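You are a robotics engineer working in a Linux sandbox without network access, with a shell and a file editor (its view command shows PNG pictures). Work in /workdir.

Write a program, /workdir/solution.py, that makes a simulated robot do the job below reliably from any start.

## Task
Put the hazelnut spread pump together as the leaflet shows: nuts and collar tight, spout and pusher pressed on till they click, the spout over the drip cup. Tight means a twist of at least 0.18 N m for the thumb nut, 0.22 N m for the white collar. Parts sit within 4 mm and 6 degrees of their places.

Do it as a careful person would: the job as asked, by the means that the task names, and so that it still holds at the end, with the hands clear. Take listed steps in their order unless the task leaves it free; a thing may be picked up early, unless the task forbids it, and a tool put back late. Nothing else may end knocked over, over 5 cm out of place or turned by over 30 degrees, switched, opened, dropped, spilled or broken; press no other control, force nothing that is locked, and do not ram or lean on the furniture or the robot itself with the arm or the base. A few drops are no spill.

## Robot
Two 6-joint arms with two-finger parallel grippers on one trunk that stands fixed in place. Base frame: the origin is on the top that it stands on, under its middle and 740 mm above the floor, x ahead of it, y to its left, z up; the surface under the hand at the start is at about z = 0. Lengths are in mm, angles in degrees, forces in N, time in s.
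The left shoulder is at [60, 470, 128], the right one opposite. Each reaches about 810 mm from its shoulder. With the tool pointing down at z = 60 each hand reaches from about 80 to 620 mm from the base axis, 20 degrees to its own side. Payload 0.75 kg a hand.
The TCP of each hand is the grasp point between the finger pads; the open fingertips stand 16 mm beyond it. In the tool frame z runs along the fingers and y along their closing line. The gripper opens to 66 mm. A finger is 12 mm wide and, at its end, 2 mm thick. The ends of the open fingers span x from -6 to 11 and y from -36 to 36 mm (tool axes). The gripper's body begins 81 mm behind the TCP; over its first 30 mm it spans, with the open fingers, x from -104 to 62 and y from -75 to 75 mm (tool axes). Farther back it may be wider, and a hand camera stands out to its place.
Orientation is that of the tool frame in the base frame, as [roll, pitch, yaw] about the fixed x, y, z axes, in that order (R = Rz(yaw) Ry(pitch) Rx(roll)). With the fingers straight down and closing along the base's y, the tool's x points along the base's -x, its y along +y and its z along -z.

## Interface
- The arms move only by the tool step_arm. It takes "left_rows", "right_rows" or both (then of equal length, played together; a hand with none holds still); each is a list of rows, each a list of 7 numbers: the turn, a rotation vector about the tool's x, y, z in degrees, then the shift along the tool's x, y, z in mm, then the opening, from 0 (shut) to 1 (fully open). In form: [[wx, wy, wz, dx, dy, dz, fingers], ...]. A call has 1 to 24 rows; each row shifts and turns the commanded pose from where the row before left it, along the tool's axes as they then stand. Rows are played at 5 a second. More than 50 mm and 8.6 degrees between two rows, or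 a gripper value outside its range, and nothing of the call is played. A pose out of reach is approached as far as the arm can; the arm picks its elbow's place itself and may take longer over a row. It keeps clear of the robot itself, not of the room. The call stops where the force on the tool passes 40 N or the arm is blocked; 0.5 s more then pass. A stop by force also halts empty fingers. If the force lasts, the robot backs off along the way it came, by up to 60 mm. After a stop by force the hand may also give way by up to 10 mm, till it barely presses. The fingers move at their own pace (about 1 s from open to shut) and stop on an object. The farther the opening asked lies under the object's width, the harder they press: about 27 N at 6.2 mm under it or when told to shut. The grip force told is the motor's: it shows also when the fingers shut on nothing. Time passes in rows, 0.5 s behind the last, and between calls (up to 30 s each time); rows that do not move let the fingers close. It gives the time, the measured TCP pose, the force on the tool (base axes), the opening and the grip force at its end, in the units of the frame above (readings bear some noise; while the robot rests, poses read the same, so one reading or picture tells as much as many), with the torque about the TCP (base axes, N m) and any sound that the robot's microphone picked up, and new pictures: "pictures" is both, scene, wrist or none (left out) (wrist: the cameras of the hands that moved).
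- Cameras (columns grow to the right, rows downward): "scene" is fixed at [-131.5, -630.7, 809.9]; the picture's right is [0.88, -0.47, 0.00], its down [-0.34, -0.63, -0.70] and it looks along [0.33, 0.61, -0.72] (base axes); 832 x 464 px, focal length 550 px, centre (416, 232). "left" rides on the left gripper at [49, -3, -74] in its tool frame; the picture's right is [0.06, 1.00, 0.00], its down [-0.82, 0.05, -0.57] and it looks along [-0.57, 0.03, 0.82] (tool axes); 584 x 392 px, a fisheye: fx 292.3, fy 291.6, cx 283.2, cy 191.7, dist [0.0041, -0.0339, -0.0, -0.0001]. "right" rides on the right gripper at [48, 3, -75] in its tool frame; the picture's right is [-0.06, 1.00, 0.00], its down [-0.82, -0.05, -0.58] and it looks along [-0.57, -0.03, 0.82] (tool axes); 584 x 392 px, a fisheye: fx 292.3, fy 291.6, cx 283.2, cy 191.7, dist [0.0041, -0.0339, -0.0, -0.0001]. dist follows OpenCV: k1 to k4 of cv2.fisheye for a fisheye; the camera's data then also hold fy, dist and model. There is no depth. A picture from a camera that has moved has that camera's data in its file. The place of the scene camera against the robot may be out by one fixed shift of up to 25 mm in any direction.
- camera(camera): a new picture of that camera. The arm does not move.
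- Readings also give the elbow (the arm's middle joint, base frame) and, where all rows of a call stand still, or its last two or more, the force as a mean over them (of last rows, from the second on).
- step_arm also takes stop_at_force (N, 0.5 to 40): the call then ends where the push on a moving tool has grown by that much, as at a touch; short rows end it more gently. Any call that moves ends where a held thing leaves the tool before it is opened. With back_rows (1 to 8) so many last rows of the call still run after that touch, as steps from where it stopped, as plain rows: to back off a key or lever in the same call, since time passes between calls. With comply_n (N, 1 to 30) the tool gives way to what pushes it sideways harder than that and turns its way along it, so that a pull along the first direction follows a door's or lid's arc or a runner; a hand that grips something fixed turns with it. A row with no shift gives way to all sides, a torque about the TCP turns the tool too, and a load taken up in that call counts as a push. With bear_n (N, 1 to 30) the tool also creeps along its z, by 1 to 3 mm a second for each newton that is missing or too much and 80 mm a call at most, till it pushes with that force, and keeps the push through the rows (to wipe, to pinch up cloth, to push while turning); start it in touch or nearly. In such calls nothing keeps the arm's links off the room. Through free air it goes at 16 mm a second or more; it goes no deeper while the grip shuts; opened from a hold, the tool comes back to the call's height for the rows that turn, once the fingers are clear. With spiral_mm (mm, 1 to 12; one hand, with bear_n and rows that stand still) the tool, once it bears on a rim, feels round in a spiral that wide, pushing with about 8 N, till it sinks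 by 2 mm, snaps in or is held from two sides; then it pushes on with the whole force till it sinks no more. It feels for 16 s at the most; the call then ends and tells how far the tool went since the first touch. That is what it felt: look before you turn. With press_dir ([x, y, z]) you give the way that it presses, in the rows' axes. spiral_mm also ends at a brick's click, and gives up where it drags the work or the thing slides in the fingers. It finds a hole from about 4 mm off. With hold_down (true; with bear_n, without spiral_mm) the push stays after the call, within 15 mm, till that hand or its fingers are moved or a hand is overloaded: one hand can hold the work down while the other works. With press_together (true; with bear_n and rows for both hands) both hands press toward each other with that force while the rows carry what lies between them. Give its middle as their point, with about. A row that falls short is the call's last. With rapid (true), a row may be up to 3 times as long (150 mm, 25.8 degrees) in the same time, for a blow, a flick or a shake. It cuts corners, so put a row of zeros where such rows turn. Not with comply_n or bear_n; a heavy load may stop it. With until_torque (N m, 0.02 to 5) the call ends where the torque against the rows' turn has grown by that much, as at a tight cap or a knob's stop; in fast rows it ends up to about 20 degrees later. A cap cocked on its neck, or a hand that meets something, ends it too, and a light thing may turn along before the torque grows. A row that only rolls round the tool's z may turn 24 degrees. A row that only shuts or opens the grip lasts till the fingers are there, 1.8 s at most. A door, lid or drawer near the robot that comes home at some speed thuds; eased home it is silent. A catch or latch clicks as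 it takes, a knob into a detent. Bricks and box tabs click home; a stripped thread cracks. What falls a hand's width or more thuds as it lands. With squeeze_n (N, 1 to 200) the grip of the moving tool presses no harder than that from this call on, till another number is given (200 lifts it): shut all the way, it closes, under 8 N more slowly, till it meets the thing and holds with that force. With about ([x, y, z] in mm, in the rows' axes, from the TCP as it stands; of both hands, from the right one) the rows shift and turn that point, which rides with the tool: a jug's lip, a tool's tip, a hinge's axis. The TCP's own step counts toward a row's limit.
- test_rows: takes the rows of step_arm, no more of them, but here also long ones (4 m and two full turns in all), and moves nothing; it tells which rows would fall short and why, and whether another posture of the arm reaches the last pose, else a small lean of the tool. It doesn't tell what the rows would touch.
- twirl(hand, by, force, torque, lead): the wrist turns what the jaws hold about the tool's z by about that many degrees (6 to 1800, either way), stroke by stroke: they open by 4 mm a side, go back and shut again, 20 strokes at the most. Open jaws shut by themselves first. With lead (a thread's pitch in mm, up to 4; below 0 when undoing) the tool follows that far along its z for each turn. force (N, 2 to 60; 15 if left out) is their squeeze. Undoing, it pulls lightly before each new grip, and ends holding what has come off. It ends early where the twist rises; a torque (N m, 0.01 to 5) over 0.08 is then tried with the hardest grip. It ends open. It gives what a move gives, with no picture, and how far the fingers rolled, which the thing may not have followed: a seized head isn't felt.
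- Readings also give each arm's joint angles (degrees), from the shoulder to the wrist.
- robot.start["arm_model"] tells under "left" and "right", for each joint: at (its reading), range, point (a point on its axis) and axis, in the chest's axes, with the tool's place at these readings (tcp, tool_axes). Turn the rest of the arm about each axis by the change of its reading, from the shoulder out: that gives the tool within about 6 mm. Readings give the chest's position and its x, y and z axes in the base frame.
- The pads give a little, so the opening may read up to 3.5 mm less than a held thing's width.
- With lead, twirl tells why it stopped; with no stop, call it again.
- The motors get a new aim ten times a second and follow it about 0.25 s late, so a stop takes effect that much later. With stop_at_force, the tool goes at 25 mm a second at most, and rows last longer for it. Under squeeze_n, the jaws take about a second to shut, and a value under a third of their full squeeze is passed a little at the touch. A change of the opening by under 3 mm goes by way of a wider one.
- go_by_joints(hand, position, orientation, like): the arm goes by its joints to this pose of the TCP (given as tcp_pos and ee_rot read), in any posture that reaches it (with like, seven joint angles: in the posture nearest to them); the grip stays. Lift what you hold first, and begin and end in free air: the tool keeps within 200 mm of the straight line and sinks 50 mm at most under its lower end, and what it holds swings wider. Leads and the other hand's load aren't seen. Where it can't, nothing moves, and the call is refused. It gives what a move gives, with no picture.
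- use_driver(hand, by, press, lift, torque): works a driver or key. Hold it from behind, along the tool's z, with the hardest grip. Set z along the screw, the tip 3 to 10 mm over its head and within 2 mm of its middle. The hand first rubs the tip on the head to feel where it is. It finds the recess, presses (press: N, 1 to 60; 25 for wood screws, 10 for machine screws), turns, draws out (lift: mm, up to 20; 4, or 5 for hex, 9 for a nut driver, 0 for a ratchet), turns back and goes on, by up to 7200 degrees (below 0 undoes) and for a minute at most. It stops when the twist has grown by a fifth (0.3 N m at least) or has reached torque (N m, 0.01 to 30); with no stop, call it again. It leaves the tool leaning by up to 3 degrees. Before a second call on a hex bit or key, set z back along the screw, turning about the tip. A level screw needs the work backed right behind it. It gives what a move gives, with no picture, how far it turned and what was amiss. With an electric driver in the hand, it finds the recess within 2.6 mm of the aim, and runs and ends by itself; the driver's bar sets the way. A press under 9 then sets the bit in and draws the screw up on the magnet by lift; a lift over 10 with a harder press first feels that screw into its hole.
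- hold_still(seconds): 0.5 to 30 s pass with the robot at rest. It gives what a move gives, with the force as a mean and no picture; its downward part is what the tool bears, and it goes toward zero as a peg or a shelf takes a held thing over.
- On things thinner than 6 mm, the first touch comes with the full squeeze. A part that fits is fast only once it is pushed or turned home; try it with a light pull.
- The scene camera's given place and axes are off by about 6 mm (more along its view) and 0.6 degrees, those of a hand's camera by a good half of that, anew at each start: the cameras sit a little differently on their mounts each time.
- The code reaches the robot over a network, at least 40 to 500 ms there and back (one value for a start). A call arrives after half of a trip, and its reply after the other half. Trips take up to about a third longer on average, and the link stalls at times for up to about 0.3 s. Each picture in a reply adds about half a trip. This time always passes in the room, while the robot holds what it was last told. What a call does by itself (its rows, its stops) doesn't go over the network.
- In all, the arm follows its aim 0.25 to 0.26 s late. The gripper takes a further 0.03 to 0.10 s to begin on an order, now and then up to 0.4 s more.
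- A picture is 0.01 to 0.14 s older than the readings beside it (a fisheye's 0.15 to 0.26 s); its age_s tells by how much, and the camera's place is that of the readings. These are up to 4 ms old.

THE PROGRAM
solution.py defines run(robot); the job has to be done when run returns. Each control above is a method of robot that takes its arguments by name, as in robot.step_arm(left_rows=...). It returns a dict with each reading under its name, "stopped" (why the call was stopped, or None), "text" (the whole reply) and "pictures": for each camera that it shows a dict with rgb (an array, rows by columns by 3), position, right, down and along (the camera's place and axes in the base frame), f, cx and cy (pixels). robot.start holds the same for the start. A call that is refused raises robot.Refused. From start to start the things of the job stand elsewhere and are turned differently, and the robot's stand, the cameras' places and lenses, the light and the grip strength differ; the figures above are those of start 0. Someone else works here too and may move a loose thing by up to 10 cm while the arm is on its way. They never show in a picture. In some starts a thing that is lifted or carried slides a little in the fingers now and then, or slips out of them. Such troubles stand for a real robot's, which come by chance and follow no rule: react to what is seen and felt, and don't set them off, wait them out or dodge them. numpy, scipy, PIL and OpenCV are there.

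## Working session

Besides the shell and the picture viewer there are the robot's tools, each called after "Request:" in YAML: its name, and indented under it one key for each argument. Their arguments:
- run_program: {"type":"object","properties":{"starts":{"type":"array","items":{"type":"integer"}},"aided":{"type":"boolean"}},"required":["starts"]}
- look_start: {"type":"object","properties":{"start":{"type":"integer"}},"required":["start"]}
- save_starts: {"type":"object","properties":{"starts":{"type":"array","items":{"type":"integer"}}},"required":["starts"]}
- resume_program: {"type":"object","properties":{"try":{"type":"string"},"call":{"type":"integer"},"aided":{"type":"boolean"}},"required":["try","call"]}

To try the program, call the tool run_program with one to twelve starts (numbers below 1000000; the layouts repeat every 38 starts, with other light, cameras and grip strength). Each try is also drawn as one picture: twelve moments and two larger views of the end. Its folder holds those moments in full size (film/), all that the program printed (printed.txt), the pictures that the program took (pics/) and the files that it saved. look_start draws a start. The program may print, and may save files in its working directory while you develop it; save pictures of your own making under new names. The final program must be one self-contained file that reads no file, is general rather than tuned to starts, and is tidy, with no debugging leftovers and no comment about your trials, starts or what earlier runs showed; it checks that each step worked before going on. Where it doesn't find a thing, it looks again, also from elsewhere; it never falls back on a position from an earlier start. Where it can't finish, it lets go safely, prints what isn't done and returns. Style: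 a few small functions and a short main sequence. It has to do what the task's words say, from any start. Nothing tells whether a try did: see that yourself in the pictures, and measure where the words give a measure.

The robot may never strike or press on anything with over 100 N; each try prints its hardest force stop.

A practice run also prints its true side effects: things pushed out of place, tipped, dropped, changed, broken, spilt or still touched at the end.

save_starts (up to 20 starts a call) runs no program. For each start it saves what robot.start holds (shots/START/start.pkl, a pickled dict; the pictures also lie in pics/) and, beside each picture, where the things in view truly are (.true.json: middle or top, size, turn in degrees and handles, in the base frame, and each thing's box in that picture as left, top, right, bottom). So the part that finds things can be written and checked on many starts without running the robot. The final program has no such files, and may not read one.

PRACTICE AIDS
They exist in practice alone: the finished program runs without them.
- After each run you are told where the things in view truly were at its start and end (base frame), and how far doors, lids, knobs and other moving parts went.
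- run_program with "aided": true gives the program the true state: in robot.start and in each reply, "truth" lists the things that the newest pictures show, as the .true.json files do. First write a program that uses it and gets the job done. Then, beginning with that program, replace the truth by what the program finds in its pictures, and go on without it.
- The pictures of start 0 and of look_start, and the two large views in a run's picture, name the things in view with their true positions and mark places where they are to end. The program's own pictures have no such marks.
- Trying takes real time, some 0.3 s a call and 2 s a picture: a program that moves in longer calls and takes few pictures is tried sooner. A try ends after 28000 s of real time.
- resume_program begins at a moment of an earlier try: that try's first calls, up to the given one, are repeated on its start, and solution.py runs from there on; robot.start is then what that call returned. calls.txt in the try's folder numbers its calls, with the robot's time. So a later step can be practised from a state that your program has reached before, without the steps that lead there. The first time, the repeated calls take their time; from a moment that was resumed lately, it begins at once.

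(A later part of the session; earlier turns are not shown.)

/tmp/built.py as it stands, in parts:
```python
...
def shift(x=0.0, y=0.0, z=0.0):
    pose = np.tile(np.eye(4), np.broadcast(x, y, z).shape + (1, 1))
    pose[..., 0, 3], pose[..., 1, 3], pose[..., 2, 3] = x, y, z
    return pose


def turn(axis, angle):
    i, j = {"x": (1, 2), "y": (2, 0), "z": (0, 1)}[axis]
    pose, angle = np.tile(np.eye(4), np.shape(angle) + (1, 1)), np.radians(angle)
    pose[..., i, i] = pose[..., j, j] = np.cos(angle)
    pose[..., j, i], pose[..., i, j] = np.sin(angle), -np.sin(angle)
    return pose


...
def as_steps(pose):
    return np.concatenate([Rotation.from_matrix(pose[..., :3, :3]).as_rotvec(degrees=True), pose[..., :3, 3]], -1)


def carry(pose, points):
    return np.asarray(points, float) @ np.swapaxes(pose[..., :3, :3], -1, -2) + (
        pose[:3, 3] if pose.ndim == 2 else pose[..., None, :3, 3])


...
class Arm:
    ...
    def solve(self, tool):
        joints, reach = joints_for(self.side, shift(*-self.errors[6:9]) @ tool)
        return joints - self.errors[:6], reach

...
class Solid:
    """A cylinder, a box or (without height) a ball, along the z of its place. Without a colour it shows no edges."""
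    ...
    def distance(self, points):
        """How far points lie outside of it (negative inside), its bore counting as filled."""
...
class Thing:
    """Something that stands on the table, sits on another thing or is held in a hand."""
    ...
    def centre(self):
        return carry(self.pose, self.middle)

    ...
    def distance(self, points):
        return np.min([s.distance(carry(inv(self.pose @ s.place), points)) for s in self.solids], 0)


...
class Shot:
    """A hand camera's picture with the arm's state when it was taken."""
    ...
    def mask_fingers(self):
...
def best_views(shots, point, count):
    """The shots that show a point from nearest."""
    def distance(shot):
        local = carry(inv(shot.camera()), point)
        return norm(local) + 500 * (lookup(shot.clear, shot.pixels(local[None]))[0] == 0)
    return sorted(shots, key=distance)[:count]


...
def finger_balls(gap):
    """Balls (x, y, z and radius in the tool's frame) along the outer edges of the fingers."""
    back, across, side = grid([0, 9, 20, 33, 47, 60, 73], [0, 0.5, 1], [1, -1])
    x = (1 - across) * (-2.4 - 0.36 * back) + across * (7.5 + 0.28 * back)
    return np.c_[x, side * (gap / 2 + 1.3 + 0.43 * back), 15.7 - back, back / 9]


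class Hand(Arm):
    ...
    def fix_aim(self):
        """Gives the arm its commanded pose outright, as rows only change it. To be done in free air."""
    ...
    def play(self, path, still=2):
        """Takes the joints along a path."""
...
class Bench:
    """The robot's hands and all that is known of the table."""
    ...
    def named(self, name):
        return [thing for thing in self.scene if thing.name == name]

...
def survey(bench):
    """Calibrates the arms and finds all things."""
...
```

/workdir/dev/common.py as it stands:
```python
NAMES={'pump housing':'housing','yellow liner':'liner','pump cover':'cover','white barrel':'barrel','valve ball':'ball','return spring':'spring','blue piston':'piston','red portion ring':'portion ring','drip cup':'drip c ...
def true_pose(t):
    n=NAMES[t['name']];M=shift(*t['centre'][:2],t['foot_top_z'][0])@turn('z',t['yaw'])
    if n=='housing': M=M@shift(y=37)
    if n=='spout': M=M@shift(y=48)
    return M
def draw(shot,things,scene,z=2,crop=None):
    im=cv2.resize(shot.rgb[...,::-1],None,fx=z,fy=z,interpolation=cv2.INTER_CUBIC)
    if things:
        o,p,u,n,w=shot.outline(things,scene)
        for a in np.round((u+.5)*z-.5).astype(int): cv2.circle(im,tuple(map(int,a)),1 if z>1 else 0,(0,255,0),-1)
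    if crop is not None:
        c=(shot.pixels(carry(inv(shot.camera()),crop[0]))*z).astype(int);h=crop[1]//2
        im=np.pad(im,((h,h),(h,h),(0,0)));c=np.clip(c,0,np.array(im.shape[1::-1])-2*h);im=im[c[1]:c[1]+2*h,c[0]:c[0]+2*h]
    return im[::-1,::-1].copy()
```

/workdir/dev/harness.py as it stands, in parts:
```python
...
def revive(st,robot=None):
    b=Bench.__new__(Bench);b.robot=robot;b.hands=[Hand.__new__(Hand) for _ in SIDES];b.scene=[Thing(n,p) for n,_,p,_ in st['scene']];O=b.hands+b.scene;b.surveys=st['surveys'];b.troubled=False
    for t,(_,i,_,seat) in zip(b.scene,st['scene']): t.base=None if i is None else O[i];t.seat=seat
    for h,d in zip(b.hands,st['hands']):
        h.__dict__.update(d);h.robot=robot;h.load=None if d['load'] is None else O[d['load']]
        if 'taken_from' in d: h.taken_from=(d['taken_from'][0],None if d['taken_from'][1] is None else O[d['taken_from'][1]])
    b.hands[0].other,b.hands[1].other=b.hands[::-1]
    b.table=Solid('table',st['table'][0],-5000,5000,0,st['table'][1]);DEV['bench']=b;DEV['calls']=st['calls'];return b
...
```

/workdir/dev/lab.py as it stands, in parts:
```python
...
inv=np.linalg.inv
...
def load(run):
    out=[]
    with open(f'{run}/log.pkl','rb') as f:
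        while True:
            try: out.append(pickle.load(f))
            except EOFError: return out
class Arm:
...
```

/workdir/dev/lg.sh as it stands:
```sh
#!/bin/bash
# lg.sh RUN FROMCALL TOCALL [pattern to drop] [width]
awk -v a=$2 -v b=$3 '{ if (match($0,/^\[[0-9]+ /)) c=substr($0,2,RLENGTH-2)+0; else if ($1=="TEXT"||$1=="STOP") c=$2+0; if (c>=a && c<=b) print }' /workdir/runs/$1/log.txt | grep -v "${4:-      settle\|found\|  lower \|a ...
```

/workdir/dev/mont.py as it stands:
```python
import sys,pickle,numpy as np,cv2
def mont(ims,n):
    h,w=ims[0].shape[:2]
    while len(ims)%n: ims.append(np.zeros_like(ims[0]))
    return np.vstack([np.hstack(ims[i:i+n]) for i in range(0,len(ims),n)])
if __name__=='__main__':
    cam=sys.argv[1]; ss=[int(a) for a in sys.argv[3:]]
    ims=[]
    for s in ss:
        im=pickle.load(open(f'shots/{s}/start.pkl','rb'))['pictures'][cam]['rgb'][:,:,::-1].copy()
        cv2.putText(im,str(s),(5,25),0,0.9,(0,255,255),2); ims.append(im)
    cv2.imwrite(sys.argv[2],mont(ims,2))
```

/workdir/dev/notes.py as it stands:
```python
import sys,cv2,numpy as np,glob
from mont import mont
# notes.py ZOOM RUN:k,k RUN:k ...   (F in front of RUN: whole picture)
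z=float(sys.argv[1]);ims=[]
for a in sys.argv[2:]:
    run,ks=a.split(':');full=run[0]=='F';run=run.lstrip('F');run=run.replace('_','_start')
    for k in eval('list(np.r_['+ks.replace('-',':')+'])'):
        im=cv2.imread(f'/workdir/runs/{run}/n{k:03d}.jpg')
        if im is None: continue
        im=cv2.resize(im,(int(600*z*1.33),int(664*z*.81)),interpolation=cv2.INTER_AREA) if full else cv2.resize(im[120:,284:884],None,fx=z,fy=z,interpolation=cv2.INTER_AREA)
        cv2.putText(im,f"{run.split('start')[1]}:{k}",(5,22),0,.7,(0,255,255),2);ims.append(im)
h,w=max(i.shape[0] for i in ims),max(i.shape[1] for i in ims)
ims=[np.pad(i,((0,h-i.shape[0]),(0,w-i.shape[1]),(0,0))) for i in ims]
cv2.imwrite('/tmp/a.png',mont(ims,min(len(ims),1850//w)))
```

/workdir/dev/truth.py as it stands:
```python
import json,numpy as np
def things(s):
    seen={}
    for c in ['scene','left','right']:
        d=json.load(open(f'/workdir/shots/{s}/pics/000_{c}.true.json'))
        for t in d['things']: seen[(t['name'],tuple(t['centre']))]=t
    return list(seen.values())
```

View /tmp/a.png

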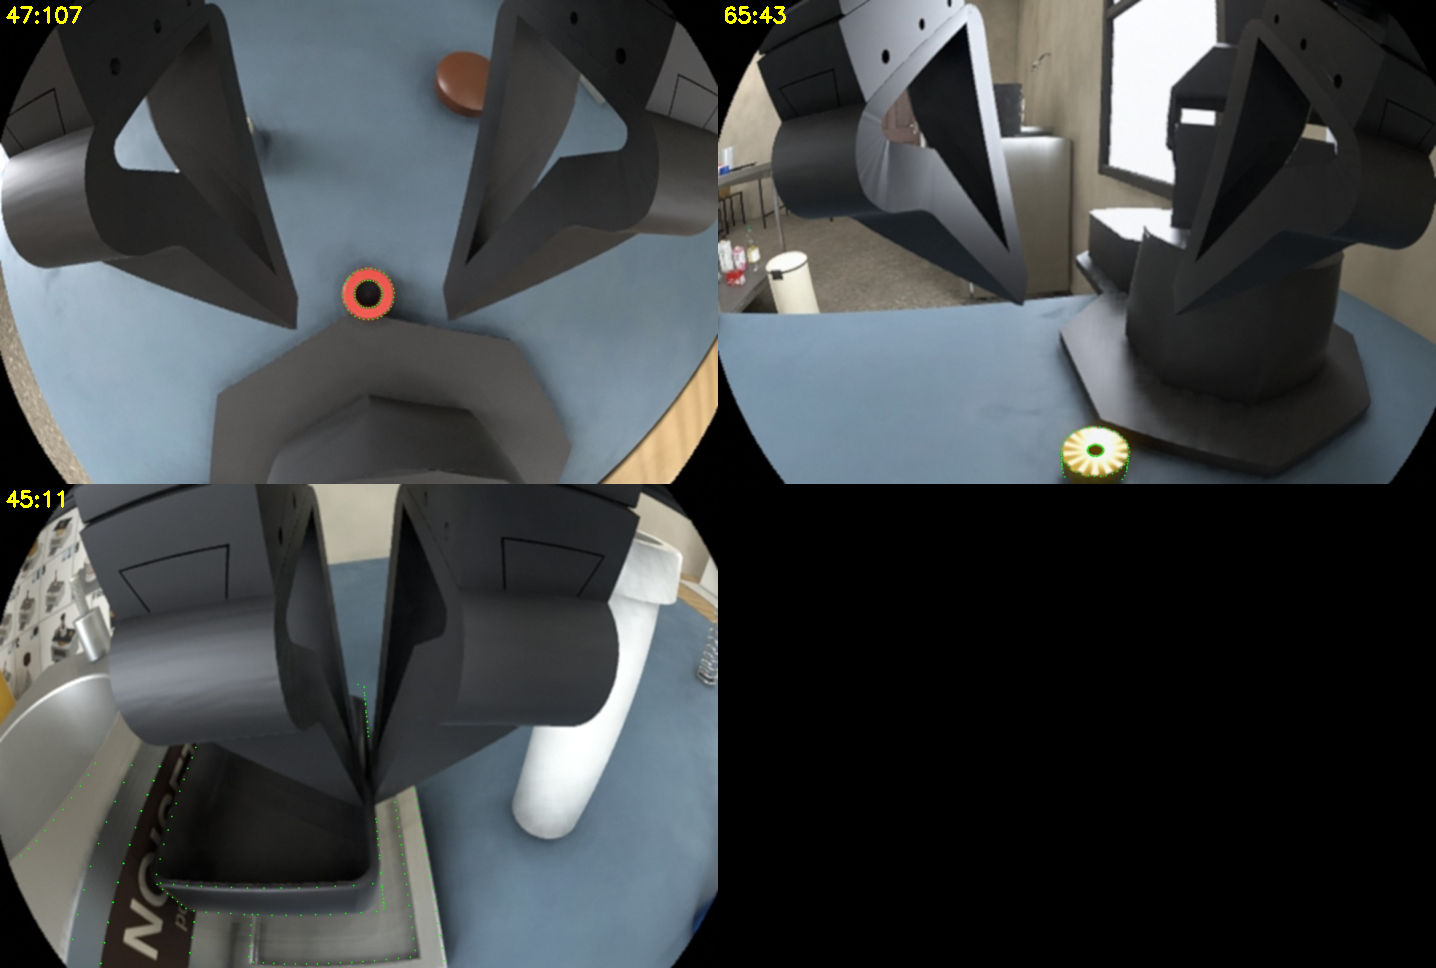

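```bash
cd /workdir; cat > solution.py <<'E'
exec(open('/workdir/dev/harness.py').read())
def run(robot):
    s=int(os.getcwd().split('start')[-1]);DEV['bench']=b=Bench(robot);h=b.hands[s==47];out=[];t0=time.time()
    for hand in b.hands:
        hand.play(np.vstack([hand.arc(hand.goal, drawn_in := np.r_[hand.goal[0], REST[1:]]), hand.arc(drawn_in, REST)]));hand.fix_aim()
    def tool(phi,r,z,lean,az,roll):
        return shift(*h.shoulder[:2])@turn('z',-h.side*phi)@shift(r,0,z)@turn('z',az)@turn('y',180-lean)@turn('z',roll)@inv(GRIP_POINT)
    for roll in (0,90,165,-90):
        q=h.solve(tool(45,170,200,-10,0,roll))[0];h.play(h.arc(h.goal,q));h.fix_aim()
        for phi in ((63,30) if s==47 else (60,)):
          for lean,az in ((0,0),(-16,0),(-32,0),(-48,0))+(((-32,40),(-32,-40),(16,90),(16,-90)) if phi!=30 else ()):
            for r in (110,118,129,140,155):
              for gap in ((32,45) if r==118 and s==47 else (45,)):
                P=[h.aim]+[tool(phi,r,z,lean,az,roll-az*(abs(az)==90)) for z in range(190,0,-12)]
                rows=[[*map(float,as_steps(inv(a)@c)),gap/66] for a,c in zip(P,P[1:])]
                try: t=robot.test_rows(**{h.name+'_rows':rows})['text']
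                except robot.Refused as e: t='REFUSED '+str(e)
                out.append((h.name,phi,r,lean,az,roll,gap,P,t))
    pickle.dump(out,open('probe.pkl','wb'));print(len(out),time.time()-t0,out[0][-1][:400],out[1][-1][:300])
E
cd dev; python3 - <<'E'
import os;os.makedirs('/tmp/smoke',exist_ok=True);os.chdir('/tmp/smoke')
exec(open('/workdir/dev/harness.py').read())
run='/workdir/runs/029_start45';L=load(run);f=open(run+'/states.pkl','rb')
while True:
    st=pickle.load(f)
    if st['n']==11: break
b=revive(st);h=b.hands[1]
for c in (112,113):
    h.reply=L[c][2];balls=np.vstack([finger_balls(h.gap()),BODY_BALLS]);P=carry(h.pose,balls[:,:3])
    for t in b.scene:
        d=t.distance(P)-balls[:,3]
        if d.min()<25 and t is not h.load: print(c,t.name,d.min().round(1),balls[d.argmin()],'top in tool frame',carry(inv(h.pose),carry(t.pose,(0,0,t.hull[:,2].max()))))
    print([ (t['name'],t['centre'],t['tilt']) for t in L[c][2]['truth'] if 'barrel' in t['name']], b.named('barrel')[0].centre(), L[c][2]['right_ft_force'],L[c][2]['right_ft_torque'])
E
```

```text
112 housing 24.7 [ 7.5 -2.1 15.7  0. ] top in tool frame [-16.6 129.5 -65.5]
112 barrel 2.5 [  0. -60. -98.  26.] top in tool frame [-34.2 -68.9 -69.4]
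[('white barrel', [332.0, -189.0, 61.0], 0)] [ 333.5 -188.    61. ] [-2.2, -0.4, 13.9] [-0.97, 0.0, -0.27]
113 barrel 2.0 [  0. -60. -98.  26.] top in tool frame [-32.9 -69.4 -69.3]
[('white barrel', [333.0, -189.0, 61.0], 1)] [ 333.5 -188.    61. ] [-4.6, 0.5, 25.3] [-1.9, -0.08, -0.44]
```

Request:
run_program:
  starts: [47,65]

```text
start 47: the program ran to its end; ended at 165 s after 302 calls; force stops 0; side effects: none; picture: runs/030_start47/film.png
truly, at the start (base frame, mm): pump housing middle [255.0, 30.0, 64.0], turned -91.0 degrees; yellow liner middle [340.0, 190.0, 47.0], turned 0.0 degrees; pump cover middle [106.0, 237.0, 12.0], turned 161.0 degrees; white barrel middle [496.0, -345.0, 61.0], turned 161.0 degrees; valve ball middle [345.0, -323.0, 35.0], turned -90.0 degrees; return spring middle [105.0, -38.0, 35.0], turned 127.0 degrees; blue piston middle [421.0, -98.0, 46.0], turned 82.0 degrees; red portion ring middle [113.0, -365.0, 8.0], turned -60.0 degrees; drip cup middle [318.0, 314.0, 9.0], turned -51.0 degrees; thumb nut middle [221.0, 367.0, 8.0], turned -3.0 degrees; thumb nut middle [294.0, 462.0, 8.0], turned 163.0 degrees; white collar middle [207.0, -176.0, 14.0], turned 160.0 degrees; steel spout middle [49.0, -264.0, 18.0], turned -85.0 degrees; brown pusher middle [224.0, -300.0, 11.0], turned -138.0 degrees; draining block middle [345.0, -230.0, 14.0], turned -90.0 degrees; pump leaflet middle [533.0, 332.0, 133.0], turned -92.0 degrees
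truly, at the end (base frame, mm): pump housing middle [255.0, 30.0, 64.0], turned -91.0 degrees; yellow liner middle [340.0, 190.0, 47.0], turned 0.0 degrees; pump cover middle [106.0, 237.0, 12.0], turned 161.0 degrees; white barrel middle [496.0, -345.0, 61.0], turned 161.0 degrees; valve ball middle [345.0, -323.0, 35.0], turned -90.0 degrees; return spring middle [105.0, -38.0, 35.0], turned 127.0 degrees; blue piston middle [421.0, -98.0, 46.0], turned 82.0 degrees; red portion ring middle [113.0, -365.0, 8.0], turned -60.0 degrees; drip cup middle [318.0, 314.0, 9.0], turned -51.0 degrees; thumb nut middle [221.0, 367.0, 8.0], turned -3.0 degrees; thumb nut middle [294.0, 462.0, 8.0], turned 163.0 degrees; white collar middle [207.0, -176.0, 14.0], turned 160.0 degrees; steel spout middle [49.0, -264.0, 18.0], turned -85.0 degrees; brown pusher middle [224.0, -300.0, 11.0], turned -138.0 degrees; draining block middle [345.0, -230.0, 14.0], turned -90.0 degrees; pump leaflet middle [533.0, 332.0, 133.0], turned -92.0 degrees
288 220.1173539161682 right hand would fall short: row 10, 11, 12, 13, 14, 15, 16 (row 10: the arm would meet the robot's body; short by 12.0 mm and 0.0 degrees; no clear posture reaches the last pose from here) right hand would fall short: row 10, 11, 12, 13, 14, 15, 16 (row 10: the arm would meet the robot's body; short by 12.0 mm and 0.0 degrees; no clear posture reaches the last pose from here; it does with the tool turned by [-27.0, 14.0, 0.0] degrees about the base axes)

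start 65: the program ran to its end; ended at 66 s after 173 calls; force stops 0; side effects: none; picture: runs/030_start65/film.png
truly, at the start (base frame, mm): pump housing middle [309.0, 99.0, 64.0], turned -90.0 degrees; yellow liner middle [474.0, 445.0, 47.0], turned 40.0 degrees; pump cover middle [320.0, 330.0, 12.0], turned -82.0 degrees; white barrel middle [212.0, -314.0, 61.0], turned 148.0 degrees; valve ball middle [445.0, -273.0, 35.0], turned -90.0 degrees; return spring middle [166.0, 23.0, 35.0], turned -60.0 degrees; blue piston middle [338.0, -131.0, 46.0], turned 71.0 degrees; red portion ring middle [621.0, -24.0, 8.0], turned -169.0 degrees; drip cup middle [459.0, 306.0, 9.0], turned 56.0 degrees; thumb nut middle [125.0, 358.0, 8.0], turned 161.0 degrees; thumb nut middle [365.0, 530.0, 8.0], turned -139.0 degrees; white collar middle [512.0, -10.0, 14.0], turned -91.0 degrees; steel spout middle [245.0, -166.0, 18.0], turned 168.0 degrees; brown pusher middle [568.0, -220.0, 11.0], turned 104.0 degrees; draining block middle [445.0, -180.0, 14.0], turned -90.0 degrees
truly, at the end (base frame, mm): pump housing middle [309.0, 99.0, 64.0], turned -90.0 degrees; yellow liner middle [474.0, 445.0, 47.0], turned 40.0 degrees; pump cover middle [320.0, 330.0, 12.0], turned -82.0 degrees; white barrel middle [212.0, -314.0, 61.0], turned 148.0 degrees; valve ball middle [445.0, -273.0, 35.0], turned -90.0 degrees; return spring middle [166.0, 23.0, 35.0], turned -60.0 degrees; blue piston middle [338.0, -131.0, 46.0], turned 71.0 degrees; red portion ring middle [621.0, -24.0, 8.0], turned -169.0 degrees; drip cup middle [459.0, 306.0, 9.0], turned 56.0 degrees; thumb nut middle [125.0, 358.0, 8.0], turned 161.0 degrees; thumb nut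 middle [365.0, 530.0, 8.0], turned -139.0 degrees; white collar middle [512.0, -10.0, 14.0], turned -91.0 degrees; steel spout middle [245.0, -166.0, 18.0], turned 168.0 degrees; brown pusher middle [568.0, -220.0, 11.0], turned 104.0 degrees
160 119.43844795227051 left hand would fall short: row 10, 11, 12, 13, 14, 15, 16 (row 10: the arm would meet the robot's body; short by 12.0 mm and 0.0 degrees; no clear posture reaches the last pose from here) left hand would fall short: row 10, 11, 12, 13, 14, 15, 16 (row 10: the arm would meet the robot's body; short by 12.0 mm and 0.0 degrees; no clear posture reaches the last pose from here; it does with the tool turned by [8.0, 29.0, 0.0] degrees about the base axes)
```

```bash
cd /workdir/dev; cat > t_probe.py <<'E'
from env import *
import re
D=collections.defaultdict(dict);ALL=[]
for s in (47,65):
    for h,phi,r,lean,az,roll,gap,P,t in pickle.load(open(f'/workdir/runs/030_start{s}/probe.pkl','rb')):
        m=re.search(r'\(row (\d+): (.*?);',t);k=int(m[1]) if m else 0
        v='ok' if not m else ('?' if k==1 else '')+(str(190-12*(k-1)) if 'body' in m[2] else m[2][:5])
        D[h[0],phi,lean,az,roll][r,gap]=v
        if not m or k>1 and 'body' in m[2]: ALL.append((h,gap,P[k-1] if m else P[-1],P[k] if m else None))
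if __name__=='__main__':
  for k in sorted(D,key=lambda k:(k[0],k[1],k[4])):
    if k[4]!=-90 or k[0]=='r' and k[1]==63: print(k,' '.join(f'{v:>5}' for v in D[k].values()))
E
python3 t_probe.py
```

```text
('l', 60, 0, 0, 0)    82    82    34    ok    ok
('l', 60, -16, 0, 0)    82    82    ok    ok    ok
('l', 60, -32, 0, 0)    82    82    ok    ok    ok
('l', 60, -48, 0, 0)    82    82    ok    ok    ok
('l', 60, -32, 40, 0)    82    82    82    82    ok
('l', 60, -32, -40, 0)    94    94    82    ok    ok
('l', 60, 16, 90, 0) ?joint ?joint ?joint ?joint ?joint
('l', 60, 16, -90, 0)    94    82    46    10    ok
('l', 60, 0, 0, 90)    94    94    82    82    70
('l', 60, -16, 0, 90)    82    82    70    70    34
('l', 60, -32, 0, 90)    70    70    70    70    ok
('l', 60, -48, 0, 90)    58    58    58    58    ok
('l', 60, -32, 40, 90)    70    70    70    10    ok
('l', 60, -32, -40, 90)    70    70    70    70    ok
('l', 60, 16, 90, 90)    94    94    82    82    58
('l', 60, 16, -90, 90)    94    94    82    82    70
('l', 60, 0, 0, 165)    82    82    70    34    10
('l', 60, -16, 0, 165)    82    82    46    ok    ok
('l', 60, -32, 0, 165)    82    82    46    ok    ok
('l', 60, -48, 0, 165)    82    82    ok    ok    ok
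('l', 60, -32, 40, 165)    82    82    82    82    ok
('l', 60, -32, -40, 165) ?joint ?joint ?joint ?joint ?joint
('l', 60, 16, 90, 165)    70    70    70    34    ok
('l', 60, 16, -90, 165)    94    94    94    34    ok
('r', 30, 0, 0, 0)    82    82    82    22    ok    ok
('r', 30, -16, 0, 0)    82    82    82    ok    ok    ok
('r', 30, -32, 0, 0)    82    82    82    ok    ok    ok
('r', 30, -48, 0, 0)    82    82    82    ok    ok    ok
('r', 30, 0, 0, 90)    82    82    82    82    82    82
('r', 30, -16, 0, 90)    82    82    82    82    82    58
('r', 30, -32, 0, 90)    70    70    70    70    70    ok
('r', 30, -48, 0, 90)    58    58    58    58    58    ok
('r', 30, 0, 0, 165)    82    82    82    70    34    10
('r', 30, -16, 0, 165)    82    82    82    22    ok    ok
('r', 30, -32, 0, 165)    82    82    82    ok    ok    ok
('r', 30, -48, 0, 165)    82    82    82    ok    ok    ok
('r', 63, 0, 0, -90)    94    94    94    82    82    58
('r', 63, -16, 0, -90)    82    82    82    82    82    10
('r', 63, -32, 0, -90)    70    70    70    70    70    ok
('r', 63, -48, 0, -90)    58    58    58    58    58    ok
('r', 63, -32, 40, -90)    70    70    70    70    70    ok
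('r', 63, -32, -40, -90)    70    70    70    70    10    ok
('r', 63, 16, 90, -90)    94    94    94    82    82    70
('r', 63, 16, -90, -90)    94    94    94    94    82    58
('r', 63, 0, 0, 0)    82    82    82    22    ok    ok
('r', 63, -16, 0, 0)    82    82    82    ok    ok    ok
('r', 63, -32, 0, 0)    82    82    82    ok    ok    ok
('r', 63, -48, 0, 0)    82    82    82    ok    ok    ok
('r', 63, -32, 40, 0)    94    94    94    82    ok    ok
('r', 63, -32, -40, 0)    82    82    82    82    82    ok
('r', 63, 16, 90, 0)    94    82    82    46    10    10
('r', 63, 16, -90, 0) ?joint ?joint ?joint ?joint ?joint ?joint
('r', 63, 0, 0, 90)    94    94    94    94    82    58
('r', 63, -16, 0, 90)    82    82    82    82    82    10
('r', 63, -32, 0, 90)    70    70    70    70    70    ok
('r', 63, -48, 0, 90)    58    58    58    58    34    ok
('r', 63, -32, 40, 90)    70    70    70    70    70    ok
('r', 63, -32, -40, 90)    70    70    70    58    22    ok
('r', 63, 16, 90, 90) ?joint ?joint ?joint ?joint ?joint ?joint
('r', 63, 16, -90, 90) ?joint ?joint ?joint ?joint ?joint ?joint
('r', 63, 0, 0, 165)    94    70    70    46    22    10
('r', 63, -16, 0, 165)    82    34    34    ok    ok    ok
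('r', 63, -32, 0, 165)    82    ok    ok    ok    ok    ok
('r', 63, -48, 0, 165)    82    ok    ok    ok    ok    ok
('r', 63, -32, 40, 165)    82    82    82    82    ok    ok
('r', 63, -32, -40, 165) ?joint ?joint ?joint ?joint ?joint ?joint
('r', 63, 16, 90, 165) ?joint ?joint ?joint ?joint ?joint ?joint
('r', 63, 16, -90, 165) ?joint ?joint ?joint ?joint ?joint ?joint
```

```bash
cd /workdir/dev; cat > t_probe2.py <<'E'
from t_probe import *
def dist(h,gap,P,R,H,g=0):
    balls=np.vstack([finger_balls(gap),BODY_BALLS]);S=Solid('dark',R,-50,H);return (S.distance(carry(P,balls[:,:3])-(60,470*SIDES[h],0))-balls[:,3]*(1+g)).min()
for H in (70,80,90):
  for R in (100,105,110):
    ok=np.array([dist(h,g,a,R,H) for h,g,a,b in ALL if b is None]);bad=np.array([dist(h,g,b,R,H) for h,g,a,b in ALL if b is not None]);end=np.array([dist(h,g,b@shift(z=0),R,H) for h,g,a,b in ALL if b is not None])
    print(H,R,'ok',np.percentile(ok,[0,10,50]).round(1),'bad',np.percentile(bad,[0,10,50,90,100]).round(1))
# the worst clearance along the whole descent against the outcome
for R,H in ((105,80),):
  X=[]
  for s in (47,65):
    for h,phi,r,lean,az,roll,gap,P,t in pickle.load(open(f'/workdir/runs/030_start{s}/probe.pkl','rb')):
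        m=re.search(r'\(row (\d+): (.*?);',t)
        if m and (m[1]=='1' or 'body' not in m[2]): continue
        d=min(dist(h,gap,p,R,H) for p in P[1:]);X.append((round(d,1),bool(m),h[0],phi,r,lean,az,roll,gap))
  X.sort();print('lowest ok',[x for x in X if not x[1]][:8]);print('highest bad',[x for x in X if x[1]][-22:])
E
python3 t_probe2.py | sed 's/np.float64//g'
```

```text
70 100 ok [ 7.3 10.2 24.5] bad [ 0.1  4.  11.2 17.9 29.4]
70 105 ok [ 3.2 10.  22.1] bad [-4.3  2.4  8.4 15.7 25. ]
70 110 ok [-1.8  8.6 19.5] bad [-7.4  0.5  6.1 14.8 20.8]
80 100 ok [-0.7  7.8 22.7] bad [-9.5 -3.9  5.9 15.2 24.8]
80 105 ok [-3.8  3.1 17.7] bad [-9.5 -4.4  2.3 10.7 20.5]
80 110 ok [-6.   0.  12.7] bad [-9.9 -6.3 -0.3  6.3 16.6]
90 100 ok [-10.    1.3  21.3] bad [-13.9  -8.8   2.7  12.9  21.9]
90 105 ok [-11.1  -0.2  16.3] bad [-16.6 -11.3  -1.1   8.1  17. ]
90 110 ok [-14.9  -2.7  11.4] bad [-19.5 -13.9  -4.3   3.2  12. ]
lowest ok [((-3.8), False, 'l', 60, 155, 16, 90, 165, 45), ((0.0), False, 'l', 60, 140, 0, 0, 0, 45), ((0.0), False, 'r', 30, 140, 0, 0, 0, 45), ((0.0), False, 'r', 63, 140, 0, 0, 0, 45), ((0.2), False, 'l', 60, 155, 0, 0, 0, 45), ((0.2), False, 'r', 30, 155, 0, 0, 0, 45), ((0.2), False, 'r', 63, 155, 0, 0, 0, 45), ((0.3), False, 'l', 60, 155, 16, -90, 165, 45)]
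highest bad [((8.8), True, 'l', 60, 155, -16, 0, -90, 45), ((8.8), True, 'l', 60, 155, -16, 0, 90, 45), ((8.8), True, 'r', 30, 155, -16, 0, -90, 45), ((8.8), True, 'r', 30, 155, -16, 0, 90, 45), ((8.8), True, 'r', 63, 155, -16, 0, -90, 45), ((8.8), True, 'r', 63, 155, -16, 0, 90, 45), ((10.3), True, 'l', 60, 140, -32, 40, 0, 45), ((10.3), True, 'r', 63, 140, -32, -40, 0, 45), ((10.7), True, 'l', 60, 140, -32, 0, -90, 45), ((10.7), True, 'l', 60, 140, -32, 0, 90, 45), ((10.7), True, 'r', 30, 140, -32, 0, -90, 45), ((10.7), True, 'r', 30, 140, -32, 0, 90, 45), ((10.7), True, 'r', 63, 140, -32, 0, -90, 45), ((10.7), True, 'r', 63, 140, -32, 0, 90, 45), ((11.6), True, 'r', 63, 155, 16, 90, 0, 45), ((13.4), True, 'l', 60, 140, -48, 0, -90, 45), ((13.4), True, 'l', 60, 140, -48, 0, 90, 45), ((13.4), True, 'r', 30, 140, -48, 0, -90, 45), ((13.4), True, 'r', 30, 140, -48, 0, 90, 45), ((13.4), True, 'r', 63, 140, -48, 0, -90, 45), ((13.4), True, 'r', 63, 140, -48, 0, 90, 45), ((14.0), True, 'l', 60, 129, -32, 0, 165, 45)]
```

```bash
cd /workdir/dev; python3 - <<'E'
import pickle,re,collections
C=collections.Counter()
for s in (47,65):
    for h,phi,r,lean,az,roll,gap,P,t in pickle.load(open(f'/workdir/runs/030_start{s}/probe.pkl','rb')):
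        C[re.sub(r'-?\d+(\.\d+)?(, -?\d+(\.\d+)?)*','N',t).replace('left','right')]+=1
for k,v in C.most_common(): print(v,k[:420])
E
python3 notes.py .75 029_39:121,122,123,124; ./lg.sh 029_start57 0 493 "xxx" 200 | grep "found spring\|ferry"; ./lg.sh 029_start57 493 620 "xxx" 200 | grep "found spring\|ferry"
```

```text
185 right hand would fall short: row N (row N: the arm would meet the robot's body; short by N mm and N degrees; no clear posture reaches the last pose from here)
93 every row is in reach
89 right hand would fall short: row N (row N: the arm would meet the robot's body; short by N mm and N degrees; no clear posture reaches the last pose from here; it does with the tool turned by [N] degrees about the base axes)
28 right hand would fall short: row N (row N: joint N at its end (N is at the shoulder); short by N mm and N degrees; no clear posture reaches the last pose from here)
25 right hand would fall short: row N (row N: the arm would meet the robot's body; short by N mm and N degrees; another posture of the arm reaches the last pose)
22 right hand would fall short: row N (row N: joint N at its end (N is at the shoulder); short by N mm and N degrees; no clear posture reaches the last pose from here; it does with the tool turned by [N] degrees about the base axes)
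6 right hand would fall short: row N (row N: joint N at its end (N is at the shoulder); short by N mm and N degrees; another posture of the arm reaches the last pose)
[59 100] found spring 0.4 [490.9 432.4 11.8] 0.0 | mine-true [246. 603.5 0.8] t90.0/90
[493 862] ferry? inf inf
[493 862] ferry? inf inf
[553 959] ferry? inf inf
[613 1065] ferry? inf inf
```

```bash
cd /workdir/dev; cat >> env.py <<'E'
def survey_of(name):
    run='/workdir/runs/'+name.replace('_','_start');f=run+'/svy.pkl'
    if not os.path.exists(f): pickle.dump(load(run)[:75],open(f,'wb'))
    L=pickle.load(open(f,'rb'));arms=[Arm(h,L[0][2]) for h in SIDES];S=[];T={}
    for n,kw,r in L[1:]:
        for a in arms:
            if 'time' in r: a.reply=r
            if a.name in r.get('pictures',{}) and len(S)<26:
                S.append(Shot(a,r['pictures'][a.name]))
                for t in r.get('truth',[]): T[(t['name'],tuple(np.round(np.array(t['centre'])/8)))]=t
    st=pickle.load(open(run+'/survey.pkl','rb'))
    for a,d in zip(arms,st['hands']): a.errors,a.sighted,a.table_tint=d['errors'].copy(),d['sighted'],d['table_tint']
    for x in S: x.mask_fingers()
    return arms,S,[Thing(n,p) for n,b,p,_ in st['scene'] if b is None],Solid('table',st['table'][0],-5000,5000,0,st['table'][1]),list(T.values())
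E
python3 - <<'E'
from env import *
arms,S,scene,table,T=survey_of('029_57');sp=[t for t in scene if t.name=='spring'][0];ims=[]
for s in best_views(S,sp.centre(),4): ims.append(draw(s,[sp],scene,3,(sp.centre(),360)))
c=np.array([245.,-206,11])
for s in best_views(S,c,6): ims.append(draw(s,[],scene,4,(c,360)))
cv2.imwrite('/tmp/a.png',mont(ims,5))
E
```

```text
(no output)
```

View /tmp/a.png

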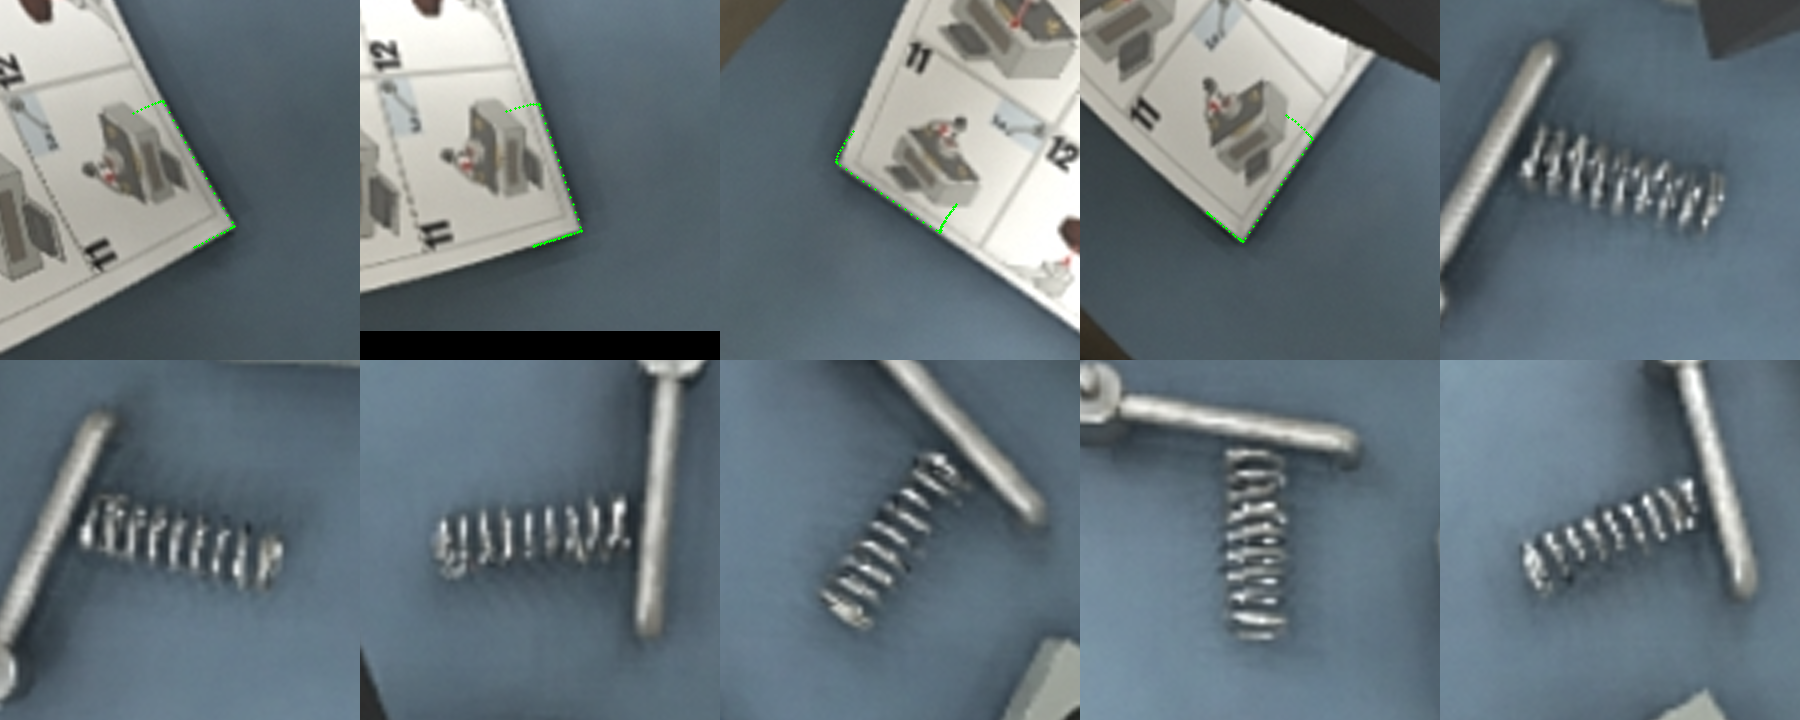

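```bash
cd /workdir/dev; cat >> env.py <<'E'
def states(run):
    f=open(run+'/states.pkl','rb')
    while True:
        try: yield pickle.load(f)
        except EOFError: return
E
cat > t_spout.py <<'E'
from env import *
for run in sorted(glob.glob(f'/workdir/runs/{sys.argv[1]}*')):
    out=[]
    for st in states(run):
        sp=[x for x in st['scene'] if x[0]=='spout'][0];T={NAMES.get(t['name']):t for t in st['truth']}
        if 'spout' not in T or 'housing' not in T or T['spout']['centre'][2]<185 or T['spout']['centre'][2]>200: continue
        y=(T['spout']['yaw']-T['housing']['yaw']+180)%360-180
        out.append(f"{st['tag'].strip()} {as_steps(sp[2])[2] if sp[3] is not None else 0:.1f}/{y:.0f}")
    if out: print(run[-2:],' | '.join(out))
E
python3 t_spout.py 029;  ./lg.sh 029_start39 778 802 "found\|settle" 200 | sed 's/\] \[[^]]*\] \[[^]]*\] |/] |/' | cut -c1-200
```

```text
39 pump -3.0/-4 | pump -4.0/-4 | pump -4.0/-4 | on table -4.0/-4 | on table -4.0/-4 | on table -4.0/-4 | on table -4.0/-4 | pump -0.1/-4 | pump -0.1/-4 | on table -0.1/-4 | on table -0.1/-4 | load -0.1/-4 | load -0.1/-4 | over -0.1/-4
44 pump 2.3/3 | pump 2.9/3 | pump 2.9/3 | on table 2.9/3 | on table 2.9/3 | load 2.9/3 | load 2.9/3 | over 2.9/3 | pump 2.0/2
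45 pump 0.9/0 | pump 0.3/0 | pump 0.3/0 | on table 0.3/0 | on table 0.3/0 | load 0.3/0 | load 0.3/0 | over 0.3/0 | pump 1.3/1
53 pump -0.0/-1 | pump 0.3/-1 | pump 0.3/-1 | on table 0.3/-1 | on table 0.3/-1 | load 0.3/-1 | load 0.3/-1 | over 0.3/-1 | pump 0.0/-1
65 pump 0.3/0 | pump 0.7/0 | pump 0.7/0 | on table 0.7/0 | on table 0.7/0 | load 0.7/0 | load 0.7/0 | over 0.7/0 | pump 0.0/0
67 pump -0.2/-1 | pump -1.5/-1 | pump -1.5/-1 | on table -1.5/-1 | on table -1.5/-1 | load -1.5/-1 | load -1.5/-1 | over -1.5/-1 | pump -1.7/-1
72 pump -2.0/0 | pump 0.2/0 | pump 0.2/0 | on table 0.2/0 | on table 0.2/0 | load 0.2/0 | load 0.2/0 | over 0.2/0 | pump 1.0/1
75 pump -0.4/1 | pump -2.0/1 | pump -2.0/1 | on table -2.0/1 | on table -2.0/1 | load -2.0/1 | load -2.0/1 | over -2.0/1 | pump -0.5/1
[779 1149] <115> load 0.47 0.54 8.6 [-0. -0.1 -0. -0.1 -0.2 0.] kept [0.6 0.3 0.5 -1.3 -0. 1.9] | mine-true [9.4 0.5 1.3] t0.4/1
[784 1160] <116> load 0.46 0.51 8.6 [-0. 0.4 0.3 -0.3 -0. -0.1] kept [0.7 -0. 0.9 -1.2 0.2 1.9] | mine [-2.6 -49.9 229.1] t1.1 true [-0.7 -51.5 228.] t1 y-1 [210.0, 247.0]
[784 1160] <117> over 0.59 [0. -0. 0. -0.3 -0.1 -0.2] | mine [-2.3 -49.7 229.3] t1.1 true [-0.7 -51.5 228.] t1 y-1 [210.0, 247.0]
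[790 1168] lower 19.02 push -4.24 [0.1 -0.5] | mine [-0.3 -48. 215.1] t0.2 true [1. -50.1 214.] t0 y-2 [195.0, 233.0]
[791 1169] lower 18.1 push -1.64 [-0. -0.5] | mine [-0.2 -47.9 214.1] t0.3 true [0. -50.3 213.] t0 y-2 [194.0, 232.0]
[792 1170] lower 16.21 push 0.74 [-0.2 -0.1] | mine [0.1 -47.7 212.2] t0.4 true [1. -50.1 211.] t0 y-2 [192.0, 230.0]
[793 1171] lower 13.3 push 3.03 [0.1 0.4] | mine [0.6 -47.9 209.3] t0.4 true [0. -50.3 208.] t1 y-2 [189.0, 226.0]
[794 1173] lower 12.82 push 4.4 [0.3 0.7] | mine [0.9 -48. 208.9] t0.3 true [0. -50.3 207.] t2 y-3 [187.0, 226.0]
[794 1173] feel 0 3 [-0.3 -0.7 -0.]
[796 1181] lower 2.2 push -5.58 [-0.6 -0.6] | mine [-0.6 -47.4 198.2] t0.8 true [-2.2 -49.8 196.] t3 y-4 [176.0, 216.0]
[797 1182] lower 2.31 push -1.92 [-0.5 -0.3] | mine [-0.4 -47.5 198.4] t0.7 true [-2.2 -49.8 196.] t3 y-4 [176.0, 216.0]
 TEXT 798 step_arm ['heard: snap']
[798 1183] press 1.04 push 4.5 [-0.3 1.] | mine [1.1 -47.4 197.1] t0.4 true [-0.2 -49.4 195.] t2 y-4 [175.0, 215.0]
[802 1188] <118> pump 0.59 [-0.3 -0.1 -0.2 -0.8 -2.9 0.2] line:0.00 cove:0.00 barr:0.00 coll:0.00 drip:0.00 port:0.00 thum:0.00 thum:0.00 pist:0.00 spou:0.59 
saved step11.pkl at call 802
[802 1188] == pusher 5.28 left (([75.4, 56.5, 50. , -6.7, 27.8, 13.5]), 572.4) (([48.7, -14.9, 119. , 9.9, 29.6, -8.1]), 358.8) lean 48.0
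[802 1188] view 25 30
```

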